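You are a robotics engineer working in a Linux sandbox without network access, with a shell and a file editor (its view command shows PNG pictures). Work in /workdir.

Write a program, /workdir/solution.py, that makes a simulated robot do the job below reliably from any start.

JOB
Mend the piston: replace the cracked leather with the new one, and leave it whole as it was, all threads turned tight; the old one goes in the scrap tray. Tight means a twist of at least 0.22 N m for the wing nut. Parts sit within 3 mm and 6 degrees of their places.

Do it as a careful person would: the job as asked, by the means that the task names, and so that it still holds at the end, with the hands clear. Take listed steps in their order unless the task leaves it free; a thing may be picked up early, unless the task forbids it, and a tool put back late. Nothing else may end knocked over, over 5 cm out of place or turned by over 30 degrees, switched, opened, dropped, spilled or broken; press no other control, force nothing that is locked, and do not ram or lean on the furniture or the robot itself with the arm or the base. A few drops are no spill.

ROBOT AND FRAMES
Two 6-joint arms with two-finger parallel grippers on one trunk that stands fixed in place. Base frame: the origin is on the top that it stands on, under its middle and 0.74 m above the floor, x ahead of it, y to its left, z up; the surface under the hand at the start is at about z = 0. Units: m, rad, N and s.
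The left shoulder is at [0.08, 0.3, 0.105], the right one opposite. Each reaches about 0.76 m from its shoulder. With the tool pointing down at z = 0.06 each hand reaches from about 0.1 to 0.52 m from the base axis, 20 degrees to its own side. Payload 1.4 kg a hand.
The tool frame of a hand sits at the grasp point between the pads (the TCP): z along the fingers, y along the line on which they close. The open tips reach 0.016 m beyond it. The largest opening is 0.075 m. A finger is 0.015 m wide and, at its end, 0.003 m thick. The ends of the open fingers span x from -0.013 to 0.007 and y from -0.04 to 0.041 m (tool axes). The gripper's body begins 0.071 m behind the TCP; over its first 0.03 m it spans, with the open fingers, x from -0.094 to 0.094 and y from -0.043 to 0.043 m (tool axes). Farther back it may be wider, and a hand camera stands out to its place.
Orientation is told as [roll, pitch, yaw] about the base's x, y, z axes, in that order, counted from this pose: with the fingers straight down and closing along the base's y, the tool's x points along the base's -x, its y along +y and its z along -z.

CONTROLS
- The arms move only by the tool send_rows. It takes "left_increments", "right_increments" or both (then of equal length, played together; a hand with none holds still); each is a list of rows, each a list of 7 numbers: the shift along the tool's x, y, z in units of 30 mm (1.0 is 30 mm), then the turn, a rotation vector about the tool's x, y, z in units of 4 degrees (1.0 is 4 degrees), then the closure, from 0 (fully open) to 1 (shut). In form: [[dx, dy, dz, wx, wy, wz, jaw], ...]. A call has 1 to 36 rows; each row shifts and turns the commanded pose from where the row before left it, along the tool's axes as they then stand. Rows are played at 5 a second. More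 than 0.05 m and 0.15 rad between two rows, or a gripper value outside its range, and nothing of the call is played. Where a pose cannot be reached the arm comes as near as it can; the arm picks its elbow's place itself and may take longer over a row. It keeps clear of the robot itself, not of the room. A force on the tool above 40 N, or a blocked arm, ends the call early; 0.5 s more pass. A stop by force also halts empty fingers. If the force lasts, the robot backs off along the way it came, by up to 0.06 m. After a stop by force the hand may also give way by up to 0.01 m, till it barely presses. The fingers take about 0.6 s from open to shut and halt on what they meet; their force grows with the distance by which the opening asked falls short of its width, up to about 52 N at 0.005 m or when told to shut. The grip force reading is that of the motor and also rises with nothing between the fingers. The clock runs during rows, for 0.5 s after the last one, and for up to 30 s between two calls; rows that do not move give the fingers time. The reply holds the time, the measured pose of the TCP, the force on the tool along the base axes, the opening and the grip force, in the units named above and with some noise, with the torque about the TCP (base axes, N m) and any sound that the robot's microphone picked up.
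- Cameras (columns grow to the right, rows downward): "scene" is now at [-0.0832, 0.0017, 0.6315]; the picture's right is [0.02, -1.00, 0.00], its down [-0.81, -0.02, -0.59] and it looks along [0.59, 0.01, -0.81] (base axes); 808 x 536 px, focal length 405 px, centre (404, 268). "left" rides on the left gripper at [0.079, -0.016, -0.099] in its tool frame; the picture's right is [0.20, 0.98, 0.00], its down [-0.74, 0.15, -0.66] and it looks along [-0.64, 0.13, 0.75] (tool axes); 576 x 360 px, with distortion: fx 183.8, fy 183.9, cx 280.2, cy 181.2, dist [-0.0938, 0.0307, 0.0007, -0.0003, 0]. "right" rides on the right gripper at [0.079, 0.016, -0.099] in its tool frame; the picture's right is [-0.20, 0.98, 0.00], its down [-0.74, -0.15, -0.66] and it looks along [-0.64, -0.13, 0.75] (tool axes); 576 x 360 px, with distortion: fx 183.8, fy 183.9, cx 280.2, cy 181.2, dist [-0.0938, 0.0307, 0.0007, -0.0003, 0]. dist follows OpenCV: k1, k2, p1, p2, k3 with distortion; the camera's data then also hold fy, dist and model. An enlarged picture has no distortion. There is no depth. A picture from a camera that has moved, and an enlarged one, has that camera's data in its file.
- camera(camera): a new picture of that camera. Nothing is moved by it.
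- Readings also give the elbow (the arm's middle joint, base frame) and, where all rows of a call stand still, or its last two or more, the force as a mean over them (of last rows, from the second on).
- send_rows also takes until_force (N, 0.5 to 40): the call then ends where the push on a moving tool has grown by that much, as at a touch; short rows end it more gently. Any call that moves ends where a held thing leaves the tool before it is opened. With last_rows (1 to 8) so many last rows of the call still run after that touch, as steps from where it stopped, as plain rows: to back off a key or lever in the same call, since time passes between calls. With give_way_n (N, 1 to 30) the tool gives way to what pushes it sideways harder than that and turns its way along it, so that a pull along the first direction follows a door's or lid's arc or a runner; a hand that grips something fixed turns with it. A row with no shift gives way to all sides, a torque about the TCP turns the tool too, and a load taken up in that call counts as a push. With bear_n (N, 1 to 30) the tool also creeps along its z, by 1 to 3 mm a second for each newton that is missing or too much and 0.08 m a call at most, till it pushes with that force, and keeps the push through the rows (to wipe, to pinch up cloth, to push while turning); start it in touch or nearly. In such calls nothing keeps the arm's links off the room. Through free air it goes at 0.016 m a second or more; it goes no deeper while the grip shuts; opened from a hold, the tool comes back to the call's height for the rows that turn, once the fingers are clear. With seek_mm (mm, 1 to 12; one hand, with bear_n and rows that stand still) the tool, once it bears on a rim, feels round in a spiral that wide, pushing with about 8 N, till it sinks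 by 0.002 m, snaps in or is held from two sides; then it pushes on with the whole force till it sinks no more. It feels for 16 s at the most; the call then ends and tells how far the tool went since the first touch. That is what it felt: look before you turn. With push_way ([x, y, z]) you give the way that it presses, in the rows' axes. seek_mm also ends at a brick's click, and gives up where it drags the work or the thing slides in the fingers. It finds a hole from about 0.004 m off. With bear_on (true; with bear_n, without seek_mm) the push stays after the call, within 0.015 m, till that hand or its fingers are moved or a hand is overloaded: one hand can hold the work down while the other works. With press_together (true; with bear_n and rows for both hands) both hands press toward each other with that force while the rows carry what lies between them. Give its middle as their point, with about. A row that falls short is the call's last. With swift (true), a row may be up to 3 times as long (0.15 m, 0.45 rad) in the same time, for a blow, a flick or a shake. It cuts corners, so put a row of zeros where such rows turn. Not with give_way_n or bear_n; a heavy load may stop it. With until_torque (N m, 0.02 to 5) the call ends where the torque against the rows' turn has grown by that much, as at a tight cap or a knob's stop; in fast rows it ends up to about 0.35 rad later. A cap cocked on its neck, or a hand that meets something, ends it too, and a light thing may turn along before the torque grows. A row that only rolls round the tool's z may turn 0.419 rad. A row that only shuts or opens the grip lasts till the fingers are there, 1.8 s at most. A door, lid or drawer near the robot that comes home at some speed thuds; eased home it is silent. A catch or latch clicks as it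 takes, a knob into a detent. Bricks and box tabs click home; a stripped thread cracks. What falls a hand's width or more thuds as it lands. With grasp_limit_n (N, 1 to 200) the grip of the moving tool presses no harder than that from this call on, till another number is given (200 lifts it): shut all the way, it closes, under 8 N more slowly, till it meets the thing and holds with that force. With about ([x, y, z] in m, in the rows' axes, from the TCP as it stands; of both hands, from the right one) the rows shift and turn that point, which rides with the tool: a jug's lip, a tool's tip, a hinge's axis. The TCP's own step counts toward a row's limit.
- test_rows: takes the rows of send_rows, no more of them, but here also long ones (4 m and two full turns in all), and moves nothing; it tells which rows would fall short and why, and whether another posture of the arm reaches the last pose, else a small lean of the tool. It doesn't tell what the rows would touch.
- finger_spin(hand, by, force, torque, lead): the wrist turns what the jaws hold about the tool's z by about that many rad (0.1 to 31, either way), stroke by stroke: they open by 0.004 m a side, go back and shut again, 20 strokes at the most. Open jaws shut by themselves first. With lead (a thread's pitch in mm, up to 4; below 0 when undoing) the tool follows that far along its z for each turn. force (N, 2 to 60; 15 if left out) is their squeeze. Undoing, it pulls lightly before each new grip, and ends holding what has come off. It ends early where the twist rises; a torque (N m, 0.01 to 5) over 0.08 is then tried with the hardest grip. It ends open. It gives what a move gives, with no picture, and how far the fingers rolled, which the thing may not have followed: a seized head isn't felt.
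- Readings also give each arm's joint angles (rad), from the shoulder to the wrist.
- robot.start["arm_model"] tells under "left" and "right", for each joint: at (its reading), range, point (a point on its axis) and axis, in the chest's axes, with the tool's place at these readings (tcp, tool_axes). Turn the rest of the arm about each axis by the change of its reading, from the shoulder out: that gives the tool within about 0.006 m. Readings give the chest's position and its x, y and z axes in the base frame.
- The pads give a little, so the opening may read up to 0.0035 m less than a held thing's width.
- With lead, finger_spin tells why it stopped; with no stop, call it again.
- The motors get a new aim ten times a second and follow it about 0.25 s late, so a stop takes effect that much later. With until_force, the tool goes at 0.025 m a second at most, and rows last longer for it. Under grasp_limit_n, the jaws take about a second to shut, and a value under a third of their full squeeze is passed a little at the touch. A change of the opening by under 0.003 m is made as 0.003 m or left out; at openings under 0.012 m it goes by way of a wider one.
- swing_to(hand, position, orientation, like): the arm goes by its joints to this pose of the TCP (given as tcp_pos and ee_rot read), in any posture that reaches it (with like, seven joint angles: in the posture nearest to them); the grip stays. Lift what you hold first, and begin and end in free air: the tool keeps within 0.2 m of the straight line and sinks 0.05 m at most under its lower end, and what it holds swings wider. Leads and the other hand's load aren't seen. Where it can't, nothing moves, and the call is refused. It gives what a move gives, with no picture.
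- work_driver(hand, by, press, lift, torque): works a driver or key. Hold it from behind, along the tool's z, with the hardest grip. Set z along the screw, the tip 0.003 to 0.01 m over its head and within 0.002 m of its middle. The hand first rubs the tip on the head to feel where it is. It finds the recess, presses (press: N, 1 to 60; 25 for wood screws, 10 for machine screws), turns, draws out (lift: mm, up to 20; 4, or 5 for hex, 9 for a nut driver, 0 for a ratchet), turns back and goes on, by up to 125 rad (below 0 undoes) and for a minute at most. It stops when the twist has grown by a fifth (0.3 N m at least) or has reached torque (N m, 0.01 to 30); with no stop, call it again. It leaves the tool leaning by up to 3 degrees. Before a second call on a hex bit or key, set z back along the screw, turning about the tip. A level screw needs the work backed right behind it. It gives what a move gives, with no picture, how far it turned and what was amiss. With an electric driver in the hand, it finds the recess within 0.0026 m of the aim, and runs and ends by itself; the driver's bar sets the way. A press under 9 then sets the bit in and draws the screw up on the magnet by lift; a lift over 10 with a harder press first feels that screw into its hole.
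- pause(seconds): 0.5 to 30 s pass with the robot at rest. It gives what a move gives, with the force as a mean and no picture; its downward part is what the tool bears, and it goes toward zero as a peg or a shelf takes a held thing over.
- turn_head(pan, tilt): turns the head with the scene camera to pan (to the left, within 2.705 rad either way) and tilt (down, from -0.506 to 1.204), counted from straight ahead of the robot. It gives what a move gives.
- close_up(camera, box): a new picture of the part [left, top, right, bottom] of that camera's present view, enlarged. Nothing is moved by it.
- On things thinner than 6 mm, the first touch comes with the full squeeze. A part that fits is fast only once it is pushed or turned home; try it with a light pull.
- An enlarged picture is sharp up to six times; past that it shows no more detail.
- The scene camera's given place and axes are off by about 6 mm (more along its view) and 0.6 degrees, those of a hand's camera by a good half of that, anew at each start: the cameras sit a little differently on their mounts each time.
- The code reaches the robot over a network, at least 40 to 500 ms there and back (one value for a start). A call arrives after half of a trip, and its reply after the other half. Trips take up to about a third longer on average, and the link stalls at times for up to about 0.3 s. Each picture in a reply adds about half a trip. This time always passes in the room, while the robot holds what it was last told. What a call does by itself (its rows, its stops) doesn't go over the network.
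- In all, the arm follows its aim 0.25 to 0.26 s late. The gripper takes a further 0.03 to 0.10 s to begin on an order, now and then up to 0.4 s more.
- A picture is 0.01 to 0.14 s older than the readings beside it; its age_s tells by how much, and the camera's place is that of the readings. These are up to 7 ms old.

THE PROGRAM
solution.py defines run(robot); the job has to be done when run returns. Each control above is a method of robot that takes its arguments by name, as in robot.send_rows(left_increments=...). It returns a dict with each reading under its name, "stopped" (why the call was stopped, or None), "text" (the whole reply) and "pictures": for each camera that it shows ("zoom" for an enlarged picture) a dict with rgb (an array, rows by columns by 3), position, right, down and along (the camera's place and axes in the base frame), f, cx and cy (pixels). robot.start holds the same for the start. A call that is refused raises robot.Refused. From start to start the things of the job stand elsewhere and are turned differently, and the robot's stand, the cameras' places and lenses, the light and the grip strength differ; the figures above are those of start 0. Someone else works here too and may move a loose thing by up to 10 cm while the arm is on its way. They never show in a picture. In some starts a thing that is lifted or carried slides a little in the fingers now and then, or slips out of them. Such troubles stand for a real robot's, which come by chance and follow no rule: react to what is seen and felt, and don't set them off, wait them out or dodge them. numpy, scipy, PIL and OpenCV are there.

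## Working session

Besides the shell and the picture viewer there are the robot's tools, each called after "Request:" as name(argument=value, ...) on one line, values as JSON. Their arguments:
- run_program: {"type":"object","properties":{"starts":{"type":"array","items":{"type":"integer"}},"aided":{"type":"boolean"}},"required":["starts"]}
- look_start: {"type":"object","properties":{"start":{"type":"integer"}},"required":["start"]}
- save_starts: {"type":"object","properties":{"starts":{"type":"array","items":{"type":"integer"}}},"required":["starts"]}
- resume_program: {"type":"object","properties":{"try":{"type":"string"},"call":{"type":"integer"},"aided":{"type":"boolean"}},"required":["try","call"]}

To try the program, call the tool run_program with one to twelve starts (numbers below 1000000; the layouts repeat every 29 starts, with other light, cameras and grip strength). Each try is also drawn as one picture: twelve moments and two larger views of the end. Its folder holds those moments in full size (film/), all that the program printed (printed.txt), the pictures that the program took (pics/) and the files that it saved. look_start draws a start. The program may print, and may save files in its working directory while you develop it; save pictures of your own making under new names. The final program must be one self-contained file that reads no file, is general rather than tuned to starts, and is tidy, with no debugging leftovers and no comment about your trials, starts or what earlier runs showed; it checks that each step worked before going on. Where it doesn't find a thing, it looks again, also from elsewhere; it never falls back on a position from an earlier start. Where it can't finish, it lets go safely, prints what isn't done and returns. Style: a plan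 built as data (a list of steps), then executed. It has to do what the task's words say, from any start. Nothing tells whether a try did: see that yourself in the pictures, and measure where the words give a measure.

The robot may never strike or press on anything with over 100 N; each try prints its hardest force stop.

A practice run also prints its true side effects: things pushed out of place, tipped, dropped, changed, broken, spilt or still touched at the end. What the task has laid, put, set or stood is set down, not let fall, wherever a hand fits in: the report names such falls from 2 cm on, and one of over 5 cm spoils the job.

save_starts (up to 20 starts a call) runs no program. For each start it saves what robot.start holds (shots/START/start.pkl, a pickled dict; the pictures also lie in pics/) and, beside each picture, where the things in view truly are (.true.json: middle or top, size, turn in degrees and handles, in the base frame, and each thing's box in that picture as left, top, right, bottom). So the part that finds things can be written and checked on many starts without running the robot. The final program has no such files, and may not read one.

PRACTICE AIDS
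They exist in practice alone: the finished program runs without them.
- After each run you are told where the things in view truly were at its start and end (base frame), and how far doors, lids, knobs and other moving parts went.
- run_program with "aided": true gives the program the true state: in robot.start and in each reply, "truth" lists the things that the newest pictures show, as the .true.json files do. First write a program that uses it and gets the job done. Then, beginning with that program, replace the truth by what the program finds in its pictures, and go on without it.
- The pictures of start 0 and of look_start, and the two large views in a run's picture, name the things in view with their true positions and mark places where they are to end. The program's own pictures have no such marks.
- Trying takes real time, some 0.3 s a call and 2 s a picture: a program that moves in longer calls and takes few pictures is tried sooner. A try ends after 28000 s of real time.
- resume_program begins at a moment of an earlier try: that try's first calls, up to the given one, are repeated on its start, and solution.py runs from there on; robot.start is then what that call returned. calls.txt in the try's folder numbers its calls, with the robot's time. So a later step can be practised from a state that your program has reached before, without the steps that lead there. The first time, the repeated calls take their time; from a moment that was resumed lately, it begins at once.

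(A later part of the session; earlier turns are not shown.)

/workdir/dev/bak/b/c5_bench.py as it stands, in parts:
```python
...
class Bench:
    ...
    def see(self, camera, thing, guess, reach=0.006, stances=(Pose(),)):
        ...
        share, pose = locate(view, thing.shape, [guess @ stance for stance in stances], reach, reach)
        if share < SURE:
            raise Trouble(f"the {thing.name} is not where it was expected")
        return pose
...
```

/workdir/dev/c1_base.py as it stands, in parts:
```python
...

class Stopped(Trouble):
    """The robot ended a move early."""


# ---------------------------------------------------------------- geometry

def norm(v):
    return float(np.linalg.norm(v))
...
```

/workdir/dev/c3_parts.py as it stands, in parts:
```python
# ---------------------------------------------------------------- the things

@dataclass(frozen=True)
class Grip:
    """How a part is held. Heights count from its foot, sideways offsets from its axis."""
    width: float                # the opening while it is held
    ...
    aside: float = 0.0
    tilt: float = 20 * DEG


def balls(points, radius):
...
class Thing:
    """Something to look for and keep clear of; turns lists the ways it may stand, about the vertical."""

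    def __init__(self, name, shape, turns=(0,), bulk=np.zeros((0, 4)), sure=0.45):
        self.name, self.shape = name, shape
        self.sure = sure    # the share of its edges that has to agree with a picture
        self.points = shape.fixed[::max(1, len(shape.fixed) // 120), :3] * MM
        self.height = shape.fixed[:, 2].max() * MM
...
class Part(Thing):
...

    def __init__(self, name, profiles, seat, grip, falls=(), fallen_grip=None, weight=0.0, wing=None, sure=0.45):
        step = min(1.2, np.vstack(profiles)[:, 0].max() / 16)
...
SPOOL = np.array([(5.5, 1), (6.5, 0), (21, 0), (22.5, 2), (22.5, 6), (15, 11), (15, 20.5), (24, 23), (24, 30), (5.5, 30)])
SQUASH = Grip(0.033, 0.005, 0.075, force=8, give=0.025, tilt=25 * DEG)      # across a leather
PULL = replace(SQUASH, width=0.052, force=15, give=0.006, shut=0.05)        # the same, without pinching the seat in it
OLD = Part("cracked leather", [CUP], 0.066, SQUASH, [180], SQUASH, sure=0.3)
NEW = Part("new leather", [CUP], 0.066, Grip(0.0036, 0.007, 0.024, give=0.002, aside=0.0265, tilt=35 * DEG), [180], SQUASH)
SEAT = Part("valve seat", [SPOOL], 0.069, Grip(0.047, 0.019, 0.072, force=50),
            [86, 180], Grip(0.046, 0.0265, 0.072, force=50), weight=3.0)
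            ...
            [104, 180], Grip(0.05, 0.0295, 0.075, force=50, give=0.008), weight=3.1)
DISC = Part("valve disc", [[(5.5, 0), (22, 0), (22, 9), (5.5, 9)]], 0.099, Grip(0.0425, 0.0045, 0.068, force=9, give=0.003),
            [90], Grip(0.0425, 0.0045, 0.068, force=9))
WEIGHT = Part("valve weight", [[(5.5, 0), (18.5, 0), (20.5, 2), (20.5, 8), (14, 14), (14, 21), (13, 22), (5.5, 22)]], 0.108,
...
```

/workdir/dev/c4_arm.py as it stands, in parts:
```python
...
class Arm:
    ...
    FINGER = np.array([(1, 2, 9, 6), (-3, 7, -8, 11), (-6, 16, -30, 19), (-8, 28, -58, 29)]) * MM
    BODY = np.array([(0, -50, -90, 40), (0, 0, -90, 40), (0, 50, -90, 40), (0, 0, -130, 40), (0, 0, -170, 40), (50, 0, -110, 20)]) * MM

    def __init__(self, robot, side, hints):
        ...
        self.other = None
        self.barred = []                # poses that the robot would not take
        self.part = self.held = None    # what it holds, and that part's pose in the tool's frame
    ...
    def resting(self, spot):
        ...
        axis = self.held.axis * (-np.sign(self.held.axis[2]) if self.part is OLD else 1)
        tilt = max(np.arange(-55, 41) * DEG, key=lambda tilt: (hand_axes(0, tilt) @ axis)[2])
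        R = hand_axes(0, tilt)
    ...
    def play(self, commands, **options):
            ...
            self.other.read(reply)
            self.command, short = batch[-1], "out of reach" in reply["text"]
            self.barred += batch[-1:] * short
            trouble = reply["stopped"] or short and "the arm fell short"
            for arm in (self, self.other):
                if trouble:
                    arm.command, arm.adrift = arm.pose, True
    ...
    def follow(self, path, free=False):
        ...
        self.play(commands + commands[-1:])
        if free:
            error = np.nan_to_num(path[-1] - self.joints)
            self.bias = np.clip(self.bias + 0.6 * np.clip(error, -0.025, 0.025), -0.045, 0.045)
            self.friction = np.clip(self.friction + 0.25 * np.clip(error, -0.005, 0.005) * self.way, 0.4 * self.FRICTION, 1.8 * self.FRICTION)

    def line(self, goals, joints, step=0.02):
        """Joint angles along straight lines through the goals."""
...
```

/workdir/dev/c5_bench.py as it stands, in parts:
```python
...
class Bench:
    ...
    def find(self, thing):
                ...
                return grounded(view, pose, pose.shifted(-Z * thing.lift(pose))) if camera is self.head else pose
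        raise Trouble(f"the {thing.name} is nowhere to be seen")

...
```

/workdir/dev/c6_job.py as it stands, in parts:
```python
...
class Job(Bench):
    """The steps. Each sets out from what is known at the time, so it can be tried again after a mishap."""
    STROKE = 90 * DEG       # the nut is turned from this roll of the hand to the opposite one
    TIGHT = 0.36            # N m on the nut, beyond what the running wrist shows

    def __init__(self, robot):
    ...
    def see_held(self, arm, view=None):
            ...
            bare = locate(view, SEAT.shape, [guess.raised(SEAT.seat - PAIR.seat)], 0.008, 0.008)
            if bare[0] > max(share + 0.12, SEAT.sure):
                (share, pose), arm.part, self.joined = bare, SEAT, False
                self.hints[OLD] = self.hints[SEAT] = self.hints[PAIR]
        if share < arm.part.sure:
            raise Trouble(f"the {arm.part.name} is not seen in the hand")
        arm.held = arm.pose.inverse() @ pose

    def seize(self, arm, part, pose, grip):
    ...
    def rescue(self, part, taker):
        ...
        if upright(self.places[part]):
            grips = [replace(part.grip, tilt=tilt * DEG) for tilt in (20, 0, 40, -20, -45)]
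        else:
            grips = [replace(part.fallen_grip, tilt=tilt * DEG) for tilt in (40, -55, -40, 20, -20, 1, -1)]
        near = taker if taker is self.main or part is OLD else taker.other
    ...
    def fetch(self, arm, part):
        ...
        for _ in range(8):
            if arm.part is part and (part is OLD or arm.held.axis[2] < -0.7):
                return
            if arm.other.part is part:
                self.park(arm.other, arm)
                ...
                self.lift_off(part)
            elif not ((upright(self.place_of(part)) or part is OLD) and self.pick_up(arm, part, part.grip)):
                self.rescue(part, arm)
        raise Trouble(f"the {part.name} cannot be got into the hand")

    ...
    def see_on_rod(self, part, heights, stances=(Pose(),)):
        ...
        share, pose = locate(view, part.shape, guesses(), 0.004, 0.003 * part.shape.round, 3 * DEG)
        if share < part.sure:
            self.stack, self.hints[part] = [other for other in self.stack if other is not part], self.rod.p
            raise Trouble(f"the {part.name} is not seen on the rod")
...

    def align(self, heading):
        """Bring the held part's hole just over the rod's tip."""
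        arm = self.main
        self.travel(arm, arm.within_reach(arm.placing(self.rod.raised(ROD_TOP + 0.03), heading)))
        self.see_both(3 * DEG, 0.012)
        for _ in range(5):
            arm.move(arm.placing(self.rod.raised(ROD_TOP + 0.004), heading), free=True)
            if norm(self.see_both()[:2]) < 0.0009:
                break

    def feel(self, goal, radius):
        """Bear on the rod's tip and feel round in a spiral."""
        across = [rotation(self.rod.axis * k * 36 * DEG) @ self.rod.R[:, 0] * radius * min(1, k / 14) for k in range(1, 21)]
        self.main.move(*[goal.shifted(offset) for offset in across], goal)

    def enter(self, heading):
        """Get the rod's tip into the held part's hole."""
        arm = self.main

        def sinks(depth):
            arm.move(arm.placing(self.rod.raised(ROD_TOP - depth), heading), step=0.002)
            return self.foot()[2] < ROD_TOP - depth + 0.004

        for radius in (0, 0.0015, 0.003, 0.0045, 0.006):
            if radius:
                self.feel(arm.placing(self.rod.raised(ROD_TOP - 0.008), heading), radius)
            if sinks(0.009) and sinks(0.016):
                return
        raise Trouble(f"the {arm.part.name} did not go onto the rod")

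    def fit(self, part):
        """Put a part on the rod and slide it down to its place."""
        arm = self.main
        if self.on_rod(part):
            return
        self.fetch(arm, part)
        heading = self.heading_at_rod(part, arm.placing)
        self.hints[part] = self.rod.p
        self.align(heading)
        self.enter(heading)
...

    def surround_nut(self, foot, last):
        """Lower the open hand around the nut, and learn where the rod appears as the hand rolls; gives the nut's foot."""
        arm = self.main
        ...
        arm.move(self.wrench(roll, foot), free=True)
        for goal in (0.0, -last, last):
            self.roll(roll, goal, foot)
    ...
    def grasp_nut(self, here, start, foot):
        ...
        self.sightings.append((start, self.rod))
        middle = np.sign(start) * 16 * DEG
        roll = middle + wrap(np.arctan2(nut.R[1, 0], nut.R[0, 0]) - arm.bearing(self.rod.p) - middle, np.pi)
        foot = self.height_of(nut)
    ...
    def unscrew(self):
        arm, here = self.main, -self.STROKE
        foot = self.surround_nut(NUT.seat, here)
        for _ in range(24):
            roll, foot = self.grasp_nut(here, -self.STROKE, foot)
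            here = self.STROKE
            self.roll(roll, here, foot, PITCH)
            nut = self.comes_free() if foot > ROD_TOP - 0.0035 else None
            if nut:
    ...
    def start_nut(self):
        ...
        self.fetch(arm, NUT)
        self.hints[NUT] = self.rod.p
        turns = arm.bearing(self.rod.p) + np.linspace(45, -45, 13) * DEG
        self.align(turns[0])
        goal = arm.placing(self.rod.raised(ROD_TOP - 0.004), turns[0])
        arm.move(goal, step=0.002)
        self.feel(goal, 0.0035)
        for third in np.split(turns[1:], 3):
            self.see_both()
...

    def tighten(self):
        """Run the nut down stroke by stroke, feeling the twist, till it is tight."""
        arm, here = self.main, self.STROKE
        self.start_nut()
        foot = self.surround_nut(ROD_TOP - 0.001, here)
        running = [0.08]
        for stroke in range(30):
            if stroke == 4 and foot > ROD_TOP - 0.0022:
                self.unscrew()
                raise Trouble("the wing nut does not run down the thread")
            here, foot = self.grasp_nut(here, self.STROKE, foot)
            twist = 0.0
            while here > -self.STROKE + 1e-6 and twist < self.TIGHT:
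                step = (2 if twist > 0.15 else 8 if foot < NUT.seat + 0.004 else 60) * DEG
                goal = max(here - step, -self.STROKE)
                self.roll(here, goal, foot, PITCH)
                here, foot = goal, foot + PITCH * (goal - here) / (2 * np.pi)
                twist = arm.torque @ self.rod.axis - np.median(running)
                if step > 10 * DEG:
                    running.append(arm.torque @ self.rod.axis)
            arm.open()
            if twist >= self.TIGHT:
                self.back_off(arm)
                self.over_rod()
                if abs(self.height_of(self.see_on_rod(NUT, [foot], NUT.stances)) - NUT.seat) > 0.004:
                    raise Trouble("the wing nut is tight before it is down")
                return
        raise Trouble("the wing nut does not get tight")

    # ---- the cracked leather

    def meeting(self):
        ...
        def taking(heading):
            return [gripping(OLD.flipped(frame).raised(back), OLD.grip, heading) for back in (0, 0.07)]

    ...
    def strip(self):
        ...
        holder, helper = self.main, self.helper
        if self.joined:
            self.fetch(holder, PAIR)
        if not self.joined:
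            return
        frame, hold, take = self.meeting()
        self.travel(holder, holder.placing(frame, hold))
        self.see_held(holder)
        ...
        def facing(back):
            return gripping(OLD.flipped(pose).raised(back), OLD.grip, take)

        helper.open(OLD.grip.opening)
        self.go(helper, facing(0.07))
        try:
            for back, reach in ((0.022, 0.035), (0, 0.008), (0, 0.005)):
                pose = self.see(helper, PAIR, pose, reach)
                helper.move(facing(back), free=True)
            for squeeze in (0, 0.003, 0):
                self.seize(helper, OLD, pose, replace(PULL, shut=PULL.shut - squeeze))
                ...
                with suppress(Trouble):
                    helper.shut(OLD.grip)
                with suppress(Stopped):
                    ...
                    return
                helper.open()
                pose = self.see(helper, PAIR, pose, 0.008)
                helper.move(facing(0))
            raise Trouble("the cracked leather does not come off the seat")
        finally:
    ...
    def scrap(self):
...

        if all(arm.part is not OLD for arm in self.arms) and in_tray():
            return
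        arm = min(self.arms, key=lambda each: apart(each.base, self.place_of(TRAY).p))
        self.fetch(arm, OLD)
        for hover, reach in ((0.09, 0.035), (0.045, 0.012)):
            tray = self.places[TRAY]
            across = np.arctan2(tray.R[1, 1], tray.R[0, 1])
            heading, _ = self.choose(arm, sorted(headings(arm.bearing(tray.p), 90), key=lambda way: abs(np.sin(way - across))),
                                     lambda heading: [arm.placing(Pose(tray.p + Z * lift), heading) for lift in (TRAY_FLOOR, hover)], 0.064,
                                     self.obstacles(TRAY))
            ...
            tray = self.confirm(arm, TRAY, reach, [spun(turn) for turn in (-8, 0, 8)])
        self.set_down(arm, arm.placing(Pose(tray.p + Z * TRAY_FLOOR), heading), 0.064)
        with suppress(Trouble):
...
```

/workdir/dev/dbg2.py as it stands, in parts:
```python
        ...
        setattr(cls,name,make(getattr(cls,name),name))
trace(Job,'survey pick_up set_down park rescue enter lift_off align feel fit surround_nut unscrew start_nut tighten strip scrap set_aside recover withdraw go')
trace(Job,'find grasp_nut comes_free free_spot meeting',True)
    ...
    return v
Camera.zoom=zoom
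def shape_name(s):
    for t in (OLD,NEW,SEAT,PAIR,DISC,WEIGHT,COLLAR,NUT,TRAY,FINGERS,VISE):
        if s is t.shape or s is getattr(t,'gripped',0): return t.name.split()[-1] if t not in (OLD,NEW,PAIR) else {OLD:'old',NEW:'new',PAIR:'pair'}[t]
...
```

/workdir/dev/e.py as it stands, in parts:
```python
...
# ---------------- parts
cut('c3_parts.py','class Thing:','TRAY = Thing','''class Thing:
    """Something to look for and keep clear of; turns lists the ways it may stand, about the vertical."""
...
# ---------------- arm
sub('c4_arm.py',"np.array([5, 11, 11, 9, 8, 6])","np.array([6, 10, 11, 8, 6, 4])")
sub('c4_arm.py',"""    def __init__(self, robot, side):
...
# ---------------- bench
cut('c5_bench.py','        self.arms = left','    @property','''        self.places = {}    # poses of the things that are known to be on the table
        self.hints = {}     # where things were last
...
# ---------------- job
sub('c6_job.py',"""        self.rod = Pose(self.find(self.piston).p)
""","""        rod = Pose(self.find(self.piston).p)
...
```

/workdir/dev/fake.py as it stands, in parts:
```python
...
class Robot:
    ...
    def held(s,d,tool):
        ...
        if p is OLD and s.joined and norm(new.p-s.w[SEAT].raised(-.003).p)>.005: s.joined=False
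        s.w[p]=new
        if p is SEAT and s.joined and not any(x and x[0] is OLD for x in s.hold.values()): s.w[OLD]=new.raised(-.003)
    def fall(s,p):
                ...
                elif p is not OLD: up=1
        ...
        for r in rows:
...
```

```bash
cd /workdir/dev; python3 - <<'EOF'
from ed import *
# --- base
sub('c1_base.py','''class Stopped(Trouble):
    """The robot ended a move early."""
''','''class Stopped(Trouble):
    """A move ended early."""


class Missing(Trouble):
    """A search of the whole table found nothing."""
''')
# --- parts
sub('c3_parts.py','''    tilt: float = 20 * DEG
''','''    tilt: float = 20 * DEG
    shrink: float = 0.0         # how much smaller the squeezed part looks
''')
sub('c3_parts.py','''OLD = Part("cracked leather", [CUP], 0.066, SQUASH, [180], SQUASH, sure=0.3)
NEW = Part("new leather", [CUP], 0.066, Grip(0.0036, 0.007, 0.024, give=0.002, aside=0.0265, tilt=35 * DEG), [180], SQUASH)
''','''PINCH = Grip(0.0036, 0.007, 0.024, give=0.002, aside=0.0265, tilt=35 * DEG)  # on its wall
OLD = Part("cracked leather", [CUP], 0.066, PINCH, [180], SQUASH, sure=0.3)
NEW = Part("new leather", [CUP], 0.066, PINCH, [180], SQUASH)
''')
sub('c3_parts.py','''SQUASH = Grip(0.033, 0.005, 0.075, force=8, give=0.025, tilt=25 * DEG)      # across a leather
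PULL = replace(SQUASH, width=0.052, force=15, give=0.006, shut=0.05)        # the''','''SQUASH = Grip(0.033, 0.005, 0.075, force=8, give=0.025, tilt=25 * DEG)       # across a leather
PULL = replace(SQUASH, width=0.052, force=15, give=0.006, shut=0.05)         # the''')
sub('c3_parts.py','''0.099, Grip(0.0425, 0.0045, 0.068, force=9, give=0.003),
            [90], Grip(0.0425, 0.0045, 0.068, force=9))''','''0.099, RUBBER, [90], RUBBER)''')
sub('c3_parts.py','''OLD = Part(''','''RUBBER = Grip(0.0425, 0.0045, 0.068, force=9, give=0.003, shrink=0.023)
OLD = Part(''')
sub('c3_parts.py','''    """Something to look for and keep clear of; turns lists the ways it may stand, about the vertical."""

    def __init__(self, name, shape, turns=(0,), bulk=np.zeros((0, 4)), sure=0.45):
        self.name, self.shape = name, shape
        self.sure = sure    # the share of its edges that has to agree with a picture
''','''    """Something to look for and keep clear of; turns lists the ways it may stand, about the vertical."""

    def __init__(self, name, shape, turns=(0,), bulk=np.zeros((0, 4)), sure=SURE):
        self.name, self.shape, self.sure = name, shape, sure
''')
sub('c3_parts.py','wing=None, sure=0.45)','wing=None, sure=SURE)')
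sub('c3_parts.py','''# ---------------------------------------------------------------- the things
''','''# ---------------------------------------------------------------- the things

SURE = 0.45     # the share of a thing's edges that has to agree with a picture

''')
# --- arm
sub('c4_arm.py','''    BODY = np.array([(0, -50, -90, 40), (0, 0, -90, 40), (0, 50, -90, 40), (0, 0, -130, 40), (0, 0, -170, 40), (50, 0, -110, 20)]) * MM
''','''    BODY = np.array([(x, y, -78, 10) for x in np.linspace(-88, 88, 14) for y in np.linspace(-37, 37, 6)]
                    + [(x, y, -94, 18) for x in np.linspace(-78, 78, 6) for y in (-27, 27)] + [(0, 0, -130, 40), (0, 0, -170, 40)]) * MM
    LEAN = 36       # degrees that the hand can tilt at the table, with its body clear of it
''')
sub('c4_arm.py','np.arange(-55, 41) * DEG','np.arange(-self.LEAN, self.LEAN + 1) * DEG')
sub('c4_arm.py','''            self.command, short = batch[-1], "out of reach" in reply["text"]
            self.barred += batch[-1:] * short
            trouble = reply["stopped"] or short and "the arm fell short"
''','''            self.command, short = batch[-1], "out of reach" in reply["text"]
            trouble = reply["stopped"] or short and "the arm fell short"
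            if short or trouble and "force" in trouble:
                self.barred.append(batch[-1])
''')
sub('c4_arm.py','''        if free:
            error = np''','''        if free:
            goal = self.forward(path[-1])[0]
            if norm(goal(TIP) - self.pose(TIP)) > 0.016:
                self.barred.append(goal)
                raise Stopped("the hand met something")
            error = np''')
sub('c4_arm.py','# poses that the robot would not take','# poses that could not be reached')
# --- bench
sub('c5_bench.py','raise Trouble(f"the {thing.name} is nowhere to be seen")','raise Missing(f"the {thing.name} is nowhere to be seen")')
# --- job
sub('c6_job.py','''    STROKE = 90 * DEG       # the nut is turned from this roll of the hand to the opposite one
    TIGHT = 0.36            # N m on the nut, beyond what the running wrist shows
''','''    STROKE = np.array([-70, 110]) * DEG     # the rolls of the hand between which the nut is undone; mirrored to do it up
    TIGHT = 0.38                            # N m on the nut, beyond what the running wrist shows
''')
sub('c6_job.py','''            if bare[0] > max(share + 0.12, SEAT.sure):
                (share, pose), arm.part, self.joined = bare, SEAT, False
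                self.hints[OLD] = self.hints[SEAT] = self.hints[PAIR]
        if share < arm.part.sure:
            raise Trouble(f"the {arm.part.name} is not seen in the hand")
        arm.held = arm.pose.inverse() @ pose
''','''            if bare[0] > max(share + 0.12, SURE):
                (share, pose), arm.part = bare, SEAT
                self.note_parted()
        if share < arm.part.sure:
            raise Trouble(f"the {arm.part.name} is not seen in the hand")
        arm.held = arm.pose.inverse() @ pose.shifted((view.camera.p - pose.p) * arm.part.grip.shrink)

    def note_parted(self):
        self.joined = False
        self.hints[OLD] = self.hints[SEAT] = self.hints[PAIR]
''')
sub('c6_job.py','''            grips = [replace(part.grip, tilt=tilt * DEG) for tilt in (20, 0, 40, -20, -45)]''','''            grips = [replace(part.grip, tilt=tilt * DEG) for tilt in (20, 0, Arm.LEAN, -20, -Arm.LEAN)]''')
sub('c6_job.py','for tilt in (40, -55, -40, 20, -20, 1, -1)]','for tilt in (Arm.LEAN, -Arm.LEAN, 20, -20, 1, -1)]')
sub('c6_job.py','''            if arm.part is part and (part is OLD or arm.held.axis[2] < -0.7):
                return
''','''            if arm.part is part and (part is OLD or arm.held.axis[2] < -0.7) or part is PAIR and not self.joined:
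                return
''')
sub('c6_job.py','''            elif not ((upright(self.place_of(part)) or part is OLD) and self.pick_up(arm, part, part.grip)):
                self.rescue(part, arm)
''','''            else:
                stands = upright(self.place_of(part))
                if not ((stands or part is OLD) and self.pick_up(arm, part, part.grip if stands else part.fallen_grip)):
                    self.rescue(part, arm)
''')
sub('c6_job.py','''        if share < part.sure:
            self.stack, self.hints''','''        if share < SURE:
            self.stack, self.hints''')
cut('c6_job.py','    def align(self, heading):','    def fit(self, part)','''    def align(self, heading):
        """Bring the held part over the rod, and measure both."""
        arm = self.main
        self.hints[arm.part] = self.rod.p
        self.travel(arm, arm.within_reach(arm.placing(self.rod.raised(ROD_TOP + 0.03), heading)))
        self.see_both(3 * DEG, 0.012)

    def touch_down(self, heading, beyond, depth, radius):
        """Aim the held part's hole at the rod's tip, or that far beyond it, and lower it by the depth.

        If it stays on the tip, it feels round in a spiral. Gives whether it sank."""
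        arm, offset = self.main, rotation(Z * heading) @ X * beyond
        for _ in range(5):
            arm.move(arm.placing(self.rod.raised(ROD_TOP + 0.004).shifted(offset), heading), free=True)
            if norm((self.see_both() - offset @ self.rod.R)[:2]) < 0.0009:
                break
        goal = arm.placing(self.rod.raised(ROD_TOP - depth).shifted(offset), heading)
        arm.move(goal, step=0.002)
        if self.foot()[2] > ROD_TOP - 0.005:
            spiral = [rotation(self.rod.axis * k * 36 * DEG) @ self.rod.R[:, 0] * radius * min(1, k / 14) for k in range(1, 21)]
            arm.move(*[goal.shifted(across) for across in spiral], goal)
        return self.foot()[2] < ROD_TOP - 0.005

    def enter(self, heading):
        """Get the rod's tip into the held part's hole."""
        arm = self.main
        for beyond in np.array([0, 1.5, -1.5, 3, -3]) * MM:
            if self.touch_down(heading, beyond, 0.009, 0.002):
                arm.move(arm.placing(self.rod.raised(ROD_TOP - 0.016), heading), step=0.002)
                if self.foot()[2] < ROD_TOP - 0.012:
                    return
            arm.move(arm.pose.shifted(self.rod.axis * (ROD_TOP + 0.004 - self.foot()[2])))
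        raise Trouble(f"the {arm.part.name} did not go onto the rod")

''')
sub('c6_job.py','''        self.hints[part] = self.rod.p
        self.align(heading)''','''        self.align(heading)''')
sub('c6_job.py','''        self.hints[NUT] = self.rod.p
        turns = arm.bearing(self.rod.p) + np.linspace(45, -45, 13) * DEG
        self.align(turns[0])
        goal = arm.placing(self.rod.raised(ROD_TOP - 0.004), turns[0])
        arm.move(goal, step=0.002)
        self.feel(goal, 0.0035)
''','''        turns = arm.bearing(self.rod.p) + np.linspace(45, -45, 13) * DEG
        self.align(turns[0])
        self.touch_down(turns[0], 0, 0.004, 0.0035)
''')
sub('c6_job.py','''    def surround_nut(self, foot, last):
        """Lower the open hand around the nut, and learn where the rod appears as the hand rolls; gives the nut's foot."""''','''    def surround_nut(self, foot, stroke):
        """Lower the open hand around the nut, and learn where the rod appears as it rolls to the stroke's start.

        Gives the height of the nut's foot."""''')
sub('c6_job.py','for goal in (0.0, -last, last):','for goal in (0.0, *stroke[::-1]):')
sub('c6_job.py','''        middle = np.sign(start) * 16 * DEG
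''','''        middle = np.sign(start) * (self.STROKE[1] - np.pi / 2)
''')
sub('c6_job.py','''        arm, here = self.main, -self.STROKE
        foot = self.surround_nut(NUT.seat, here)
        for _ in range(24):
            roll, foot = self.grasp_nut(here, -self.STROKE, foot)
            here = self.STROKE
            self.roll(roll, here, foot, PITCH)
''','''        arm, (start, end) = self.main, self.STROKE
        foot = self.surround_nut(NUT.seat, self.STROKE)
        for stroke in range(24):
            roll, foot = self.grasp_nut(end if stroke else start, start, foot)
            self.roll(roll, end, foot, PITCH)
''')
cut('c6_job.py','    def tighten(self):','    # ---- the cracked leather','''    def tighten(self):
        """Run the nut down stroke by stroke, feeling the twist, till it is tight."""
        arm, (start, end) = self.main, -self.STROKE
        self.start_nut()
        here, foot = start, self.surround_nut(ROD_TOP - 0.001, -self.STROKE)
        running, snug = [0.07], 0
        for stroke in range(22):
            if stroke == 4 and foot > ROD_TOP - 0.0022:
                self.unscrew()
                raise Trouble("the wing nut does not run down the thread")
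            here, foot = self.grasp_nut(here, start, foot)
            twist = 0.0
            while here > end + 1e-6 and twist < self.TIGHT:
                step = (2 if snug else 6 if foot < NUT.seat + 0.0025 else 60) * DEG
                goal = max(here - step, end)
                self.roll(here, goal, foot, PITCH)
                here, foot = goal, foot + PITCH * (goal - here) / (2 * np.pi)
                twist = arm.torque @ self.rod.axis - np.median(running)
                snug = 8 if twist > 0.11 else max(snug - 1, 0)
                if step > 10 * DEG:
                    running.append(arm.torque @ self.rod.axis)
            arm.open()
            if twist >= self.TIGHT:
                self.back_off(arm)
                self.over_rod()
                if abs(self.height_of(self.see_on_rod(NUT, [foot], NUT.stances)) - NUT.seat) > 0.004:
                    raise Trouble("the wing nut is tight before it is down")
                return
        raise Trouble("the wing nut does not get tight")

''')
sub('c6_job.py','OLD.flipped(frame).raised(back), OLD.grip, heading)','OLD.flipped(frame).raised(back), SQUASH, heading)')
sub('c6_job.py','OLD.flipped(pose).raised(back), OLD.grip, take)','OLD.flipped(pose).raised(back), SQUASH, take)')
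sub('c6_job.py','helper.open(OLD.grip.opening)','helper.open(SQUASH.opening)')
sub('c6_job.py','helper.shut(OLD.grip)','helper.shut(SQUASH)')
sub('c6_job.py','''        if self.joined:
            self.fetch(holder, PAIR)
        if not''','''        try:
            self.fetch(holder, PAIR)
        except Missing:
            self.note_parted()
        if not''')
sub('c6_job.py','''            for back, reach in ((0.022, 0.035), (0, 0.008), (0, 0.005)):
                pose = self.see(helper, PAIR, pose, reach)
                helper.move(facing(back), free=True)
''','''            pose = self.see(helper, PAIR, pose, 0.035)
            for back in (0.022, 0):
                helper.move(facing(back), free=True)
                with suppress(Trouble):
                    pose = self.see(helper, PAIR, pose, 0.007)
            helper.move(facing(0), free=True)
''')
sub('c6_job.py','''                helper.open()
                pose = self.see(helper, PAIR, pose, 0.008)
''','''                helper.open()
                with suppress(Trouble):
                    pose = self.see(helper, PAIR, pose, 0.008)
''')
sub('c6_job.py','''        if all(arm.part is not OLD for arm in self.arms) and in_tray():
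            return
''','''        if all(arm.part is not OLD for arm in self.arms) and not self.on_rod(OLD) and in_tray():
            return
''')
sub('c6_job.py','''        self.fetch(arm, OLD)
        for hover''','''        self.fetch(arm, OLD)
        opening = min(arm.opening, 0.064)
        for hover''')
sub('c6_job.py','for lift in (TRAY_FLOOR, hover)], 0.064,','for lift in (TRAY_FLOOR, hover)], opening,')
sub('c6_job.py','heading), 0.064)','heading), opening)')
sub('dbg2.py','lift_off align feel fit','lift_off align touch_down fit')
sub('fake.py',"Camera.zoom=zoom\n","Camera.zoom=zoom\nView.warmth=lambda s,pts: 1. if apart(pts.mean(0),R.w[NEW].p)<.01 else 0.\n")
EOF
grep -n "def sub" -A8 ed.py | head -5; sed -n '/def fetch/,/cannot be got/p' c6_job.py
(python3 fake.py "range(0,15)" > /tmp/fa.txt &  python3 fake.py "range(15,29)" > /tmp/fb.txt; wait); cat /tmp/fa.txt /tmp/fb.txt | cut -c1-320
```

```text
2:def sub(f,a,b,n=1):
3-    s=open('/workdir/dev/'+f).read(); assert s.count(a)>=1,(f,a[:60]); assert n==0 or s.count(a)==n,(f,s.count(a),a[:60]); open('/workdir/dev/'+f,'w').write(s.replace(a,b))
4-def cut(f,a,b,new):
5-    s=open('/workdir/dev/'+f).read(); i=s.index(a); j=s.index(b,i+1) if b else len(s); open('/workdir/dev/'+f,'w').write(s[:i]+new+s[j:])
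    def fetch(self, arm, part):
        """Get a part into this hand, from wherever it is."""
        for _ in range(8):
            if arm.part is part and (part is OLD or arm.held.axis[2] < -0.7) or part is PAIR and not self.joined:
                return
            if arm.other.part is part:
                self.park(arm.other, arm)
            elif arm.part:
                self.park(arm, self.main)
            elif self.on_rod(part):
                self.lift_off(part)
            else:
                stands = upright(self.place_of(part))
                if not ((stands or part is OLD) and self.pick_up(arm, part, part.grip if stands else part.fallen_grip)):
                    self.rescue(part, arm)
        raise Trouble(f"the {part.name} cannot be got into the hand")
0 OK t 1037 calls 526 pics 151 cpu 14 (0.023, 'piston', 'pull the cracked leather off the valve seat') [] []
1 OK t 1004 calls 497 pics 151 cpu 12 (0.016, 'leaflet', 'fit the new leather') [] []
2 OK t 994 calls 494 pics 151 cpu 12 (0.02, 'piston', 'fit the new leather') [] []
3 OK t 1015 calls 515 pics 151 cpu 13 (0.021, 'piston', 'fit the new leather') [] []
4 OK t 1004 calls 499 pics 151 cpu 12 (0.023, 'piston', 'set the valve disc aside') [] []
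5 FAIL t 539 calls 237 pics 81 cpu 10 (0.024, 'piston', 'pull the cracked leather off the valve seat') [] ['put the cracked leather in the scrap tray: the fingers did not close on the part.', 'put the cracked leather in the scrap tray: the fingers did not close on the part.', 'put the cracked leather in the scrap tray:
6 OK t 1000 calls 501 pics 151 cpu 16 (0.023, 'piston', 'set the valve disc aside') [] []
7 OK t 1023 calls 504 pics 151 cpu 22 (0.023, 'piston', 'pull the cracked leather off the valve seat') [] []
8 OK t 1010 calls 511 pics 151 cpu 16 (0.023, 'piston', 'set the valve disc aside') [] []
9 OK t 1014 calls 511 pics 151 cpu 21 (0.015, 'leaflet', 'fit the new leather') [] []
10 OK t 1022 calls 510 pics 151 cpu 25 (0.023, 'piston', 'pull the cracked leather off the valve seat') [] []
11 OK t 1020 calls 515 pics 151 cpu 16 (0.023, 'piston', 'pull the cracked leather off the valve seat') [] []
12 OK t 1013 calls 508 pics 151 cpu 15 (0.021, 'piston', 'fit the new leather') [] []
13 OK t 1012 calls 510 pics 151 cpu 14 (0.023, 'piston', 'set the valve disc aside') [] []
14 OK t 1004 calls 501 pics 151 cpu 12 (0.021, 'piston', 'fit the new leather') [] []
15 OK t 1020 calls 505 pics 151 cpu 15 (0.021, 'piston', 'set the valve seat aside') [] []
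16 OK t 1020 calls 512 pics 151 cpu 12 (0.024, 'piston', 'set the valve seat aside') [] []
17 OK t 1022 calls 504 pics 151 cpu 12 (0.018, 'leaflet', 'find the things') [] []
18 OK t 997 calls 487 pics 151 cpu 14 (0.023, 'piston', 'fit the valve seat') [] []
19 OK t 1005 calls 506 pics 151 cpu 12 (0.023, 'piston', 'set the valve disc aside') [] []
20 OK t 1022 calls 512 pics 151 cpu 13 (0.023, 'piston', 'pull the cracked leather off the valve seat') [] []
21 OK t 1010 calls 503 pics 151 cpu 15 (0.023, 'piston', 'fit the valve seat') [] []
22 OK t 1008 calls 497 pics 151 cpu 15 (0.023, 'piston', 'pull the cracked leather off the valve seat') [] []
23 OK t 1023 calls 507 pics 151 cpu 16 (0.022, 'piston', 'fit the valve disc') [] []
24 OK t 1022 calls 514 pics 151 cpu 18 (0.023, 'piston', 'pull the cracked leather off the valve seat') [] []
25 OK t 998 calls 494 pics 151 cpu 21 (0.023, 'piston', 'pull the cracked leather off the valve seat') [] []
26 OK t 1018 calls 507 pics 151 cpu 22 (0.018, 'piston', 'fit the valve weight') [] []
27 OK t 1021 calls 507 pics 151 cpu 17 (0.023, 'piston', 'pull the cracked leather off the valve seat') [] []
28 OK t 1023 calls 515 pics 151 cpu 14 (0.023, 'piston', 'fit the valve seat') [] []
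```

```bash
cd /workdir/dev; python3 - <<'EOF'
from ed import *
sub('fake.py',"p.grip.width if p is not NEW else .05","p.grip.width if p not in (NEW,OLD) else .05")
sub('fake.py',"""                    for p in (NUT,COLLAR,WEIGHT,DISC,SEAT,NEW,OLD):
                        l=s.w[p].inverse()(tip);""","""                    for p in (NUT,COLLAR,WEIGHT,DISC,SEAT,NEW,OLD):
                        if abs(s.w[p].axis[2])<.8:
                            if norm(tip-s.w[p](Z*p.fallen_grip.tips))<.022: s.hold[d]=(p,tool.inverse()@s.w[p]); a.gap=p.fallen_grip.width; break
                            continue
                        if s.w[p].axis[2]<0 and p not in (NEW,OLD) and norm(tip-s.w[p](Z*p.fallen_grip.tips))<.012: s.hold[d]=(p,tool.inverse()@s.w[p]); a.gap=p.fallen_grip.width; break
                        l=s.w[p].inverse()(tip);""")
sub('fake.py',"""            s.w[p]=Pose([*q[:2],(0 if up>0 else p.height)+(.003 if p is SEAT and s.joined and up>0 else 0)],swing(f.axis,Z*up+1e-6)@f.R)
""","""            s.w[p]=Pose([*q[:2],(0 if up>0 else p.height)+(.003 if p is SEAT and s.joined and up>0 else 0)],swing(f.axis,Z*up+1e-6)@f.R)
            side=[x for x in p.fallen if abs(x.axis[2])<.8]
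            if side and not (p is SEAT and s.joined):
                if low>.02 and 'l' in s.events and s.rng.random()<.6: s.w[p]=side[s.rng.integers(len(side))].shifted(q*[1,1,0])
                elif low<=.02 and abs(f.axis[2])<.7: x=max(side,key=lambda x:x.axis@f.axis); s.w[p]=x.shifted(p.base(f)*[1,1,0])
            if low>.02 and s.w[p].axis[2]<.8: s.note.append('lies %.0f'%(np.degrees(np.arccos(s.w[p].axis[2]))))
""")
sub('fake.py',"        s.w[p]=new\n","        if p is SEAT and s.joined and 'r' in s.events and s.onrod(OLD): s.joined=False\n        s.w[p]=new\n")
sub('fake.py',"return [] if t is SEAT and s.joined else [p]","return [] if t is SEAT and s.joined else [p]")
sub('fake.py',"R.note,out[:-1] if ok else out[-7:]","R.note[-4:] if not ok else len(R.note),len(out) if ok else [o for k,o in enumerate(out[-8:-1]) if o not in out[-8:-1][:k]]")
EOF
./b.sh dbg2.py && mkdir -p bak/e && cp c[1-9]_*.py bak/e/ && python3 fake.py "[5]" r && (nohup sh -c 'nice python3 fake.py "range(0,29)" m > /tmp/fm.txt; nice python3 fake.py "range(0,29)" sr > /tmp/fs.txt; nice python3 fake.py "range(29,87)" msfl > /tmp/fsf.txt' >/dev/null 2>&1 &)
```

```text
5 FAIL t 464 calls 203 pics 69 cpu 16 (0.023, 'piston', 'put the cracked leather in the scrap tray') [] ['put the cracked leather in the scrap tray: no free way for the arm.']
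```

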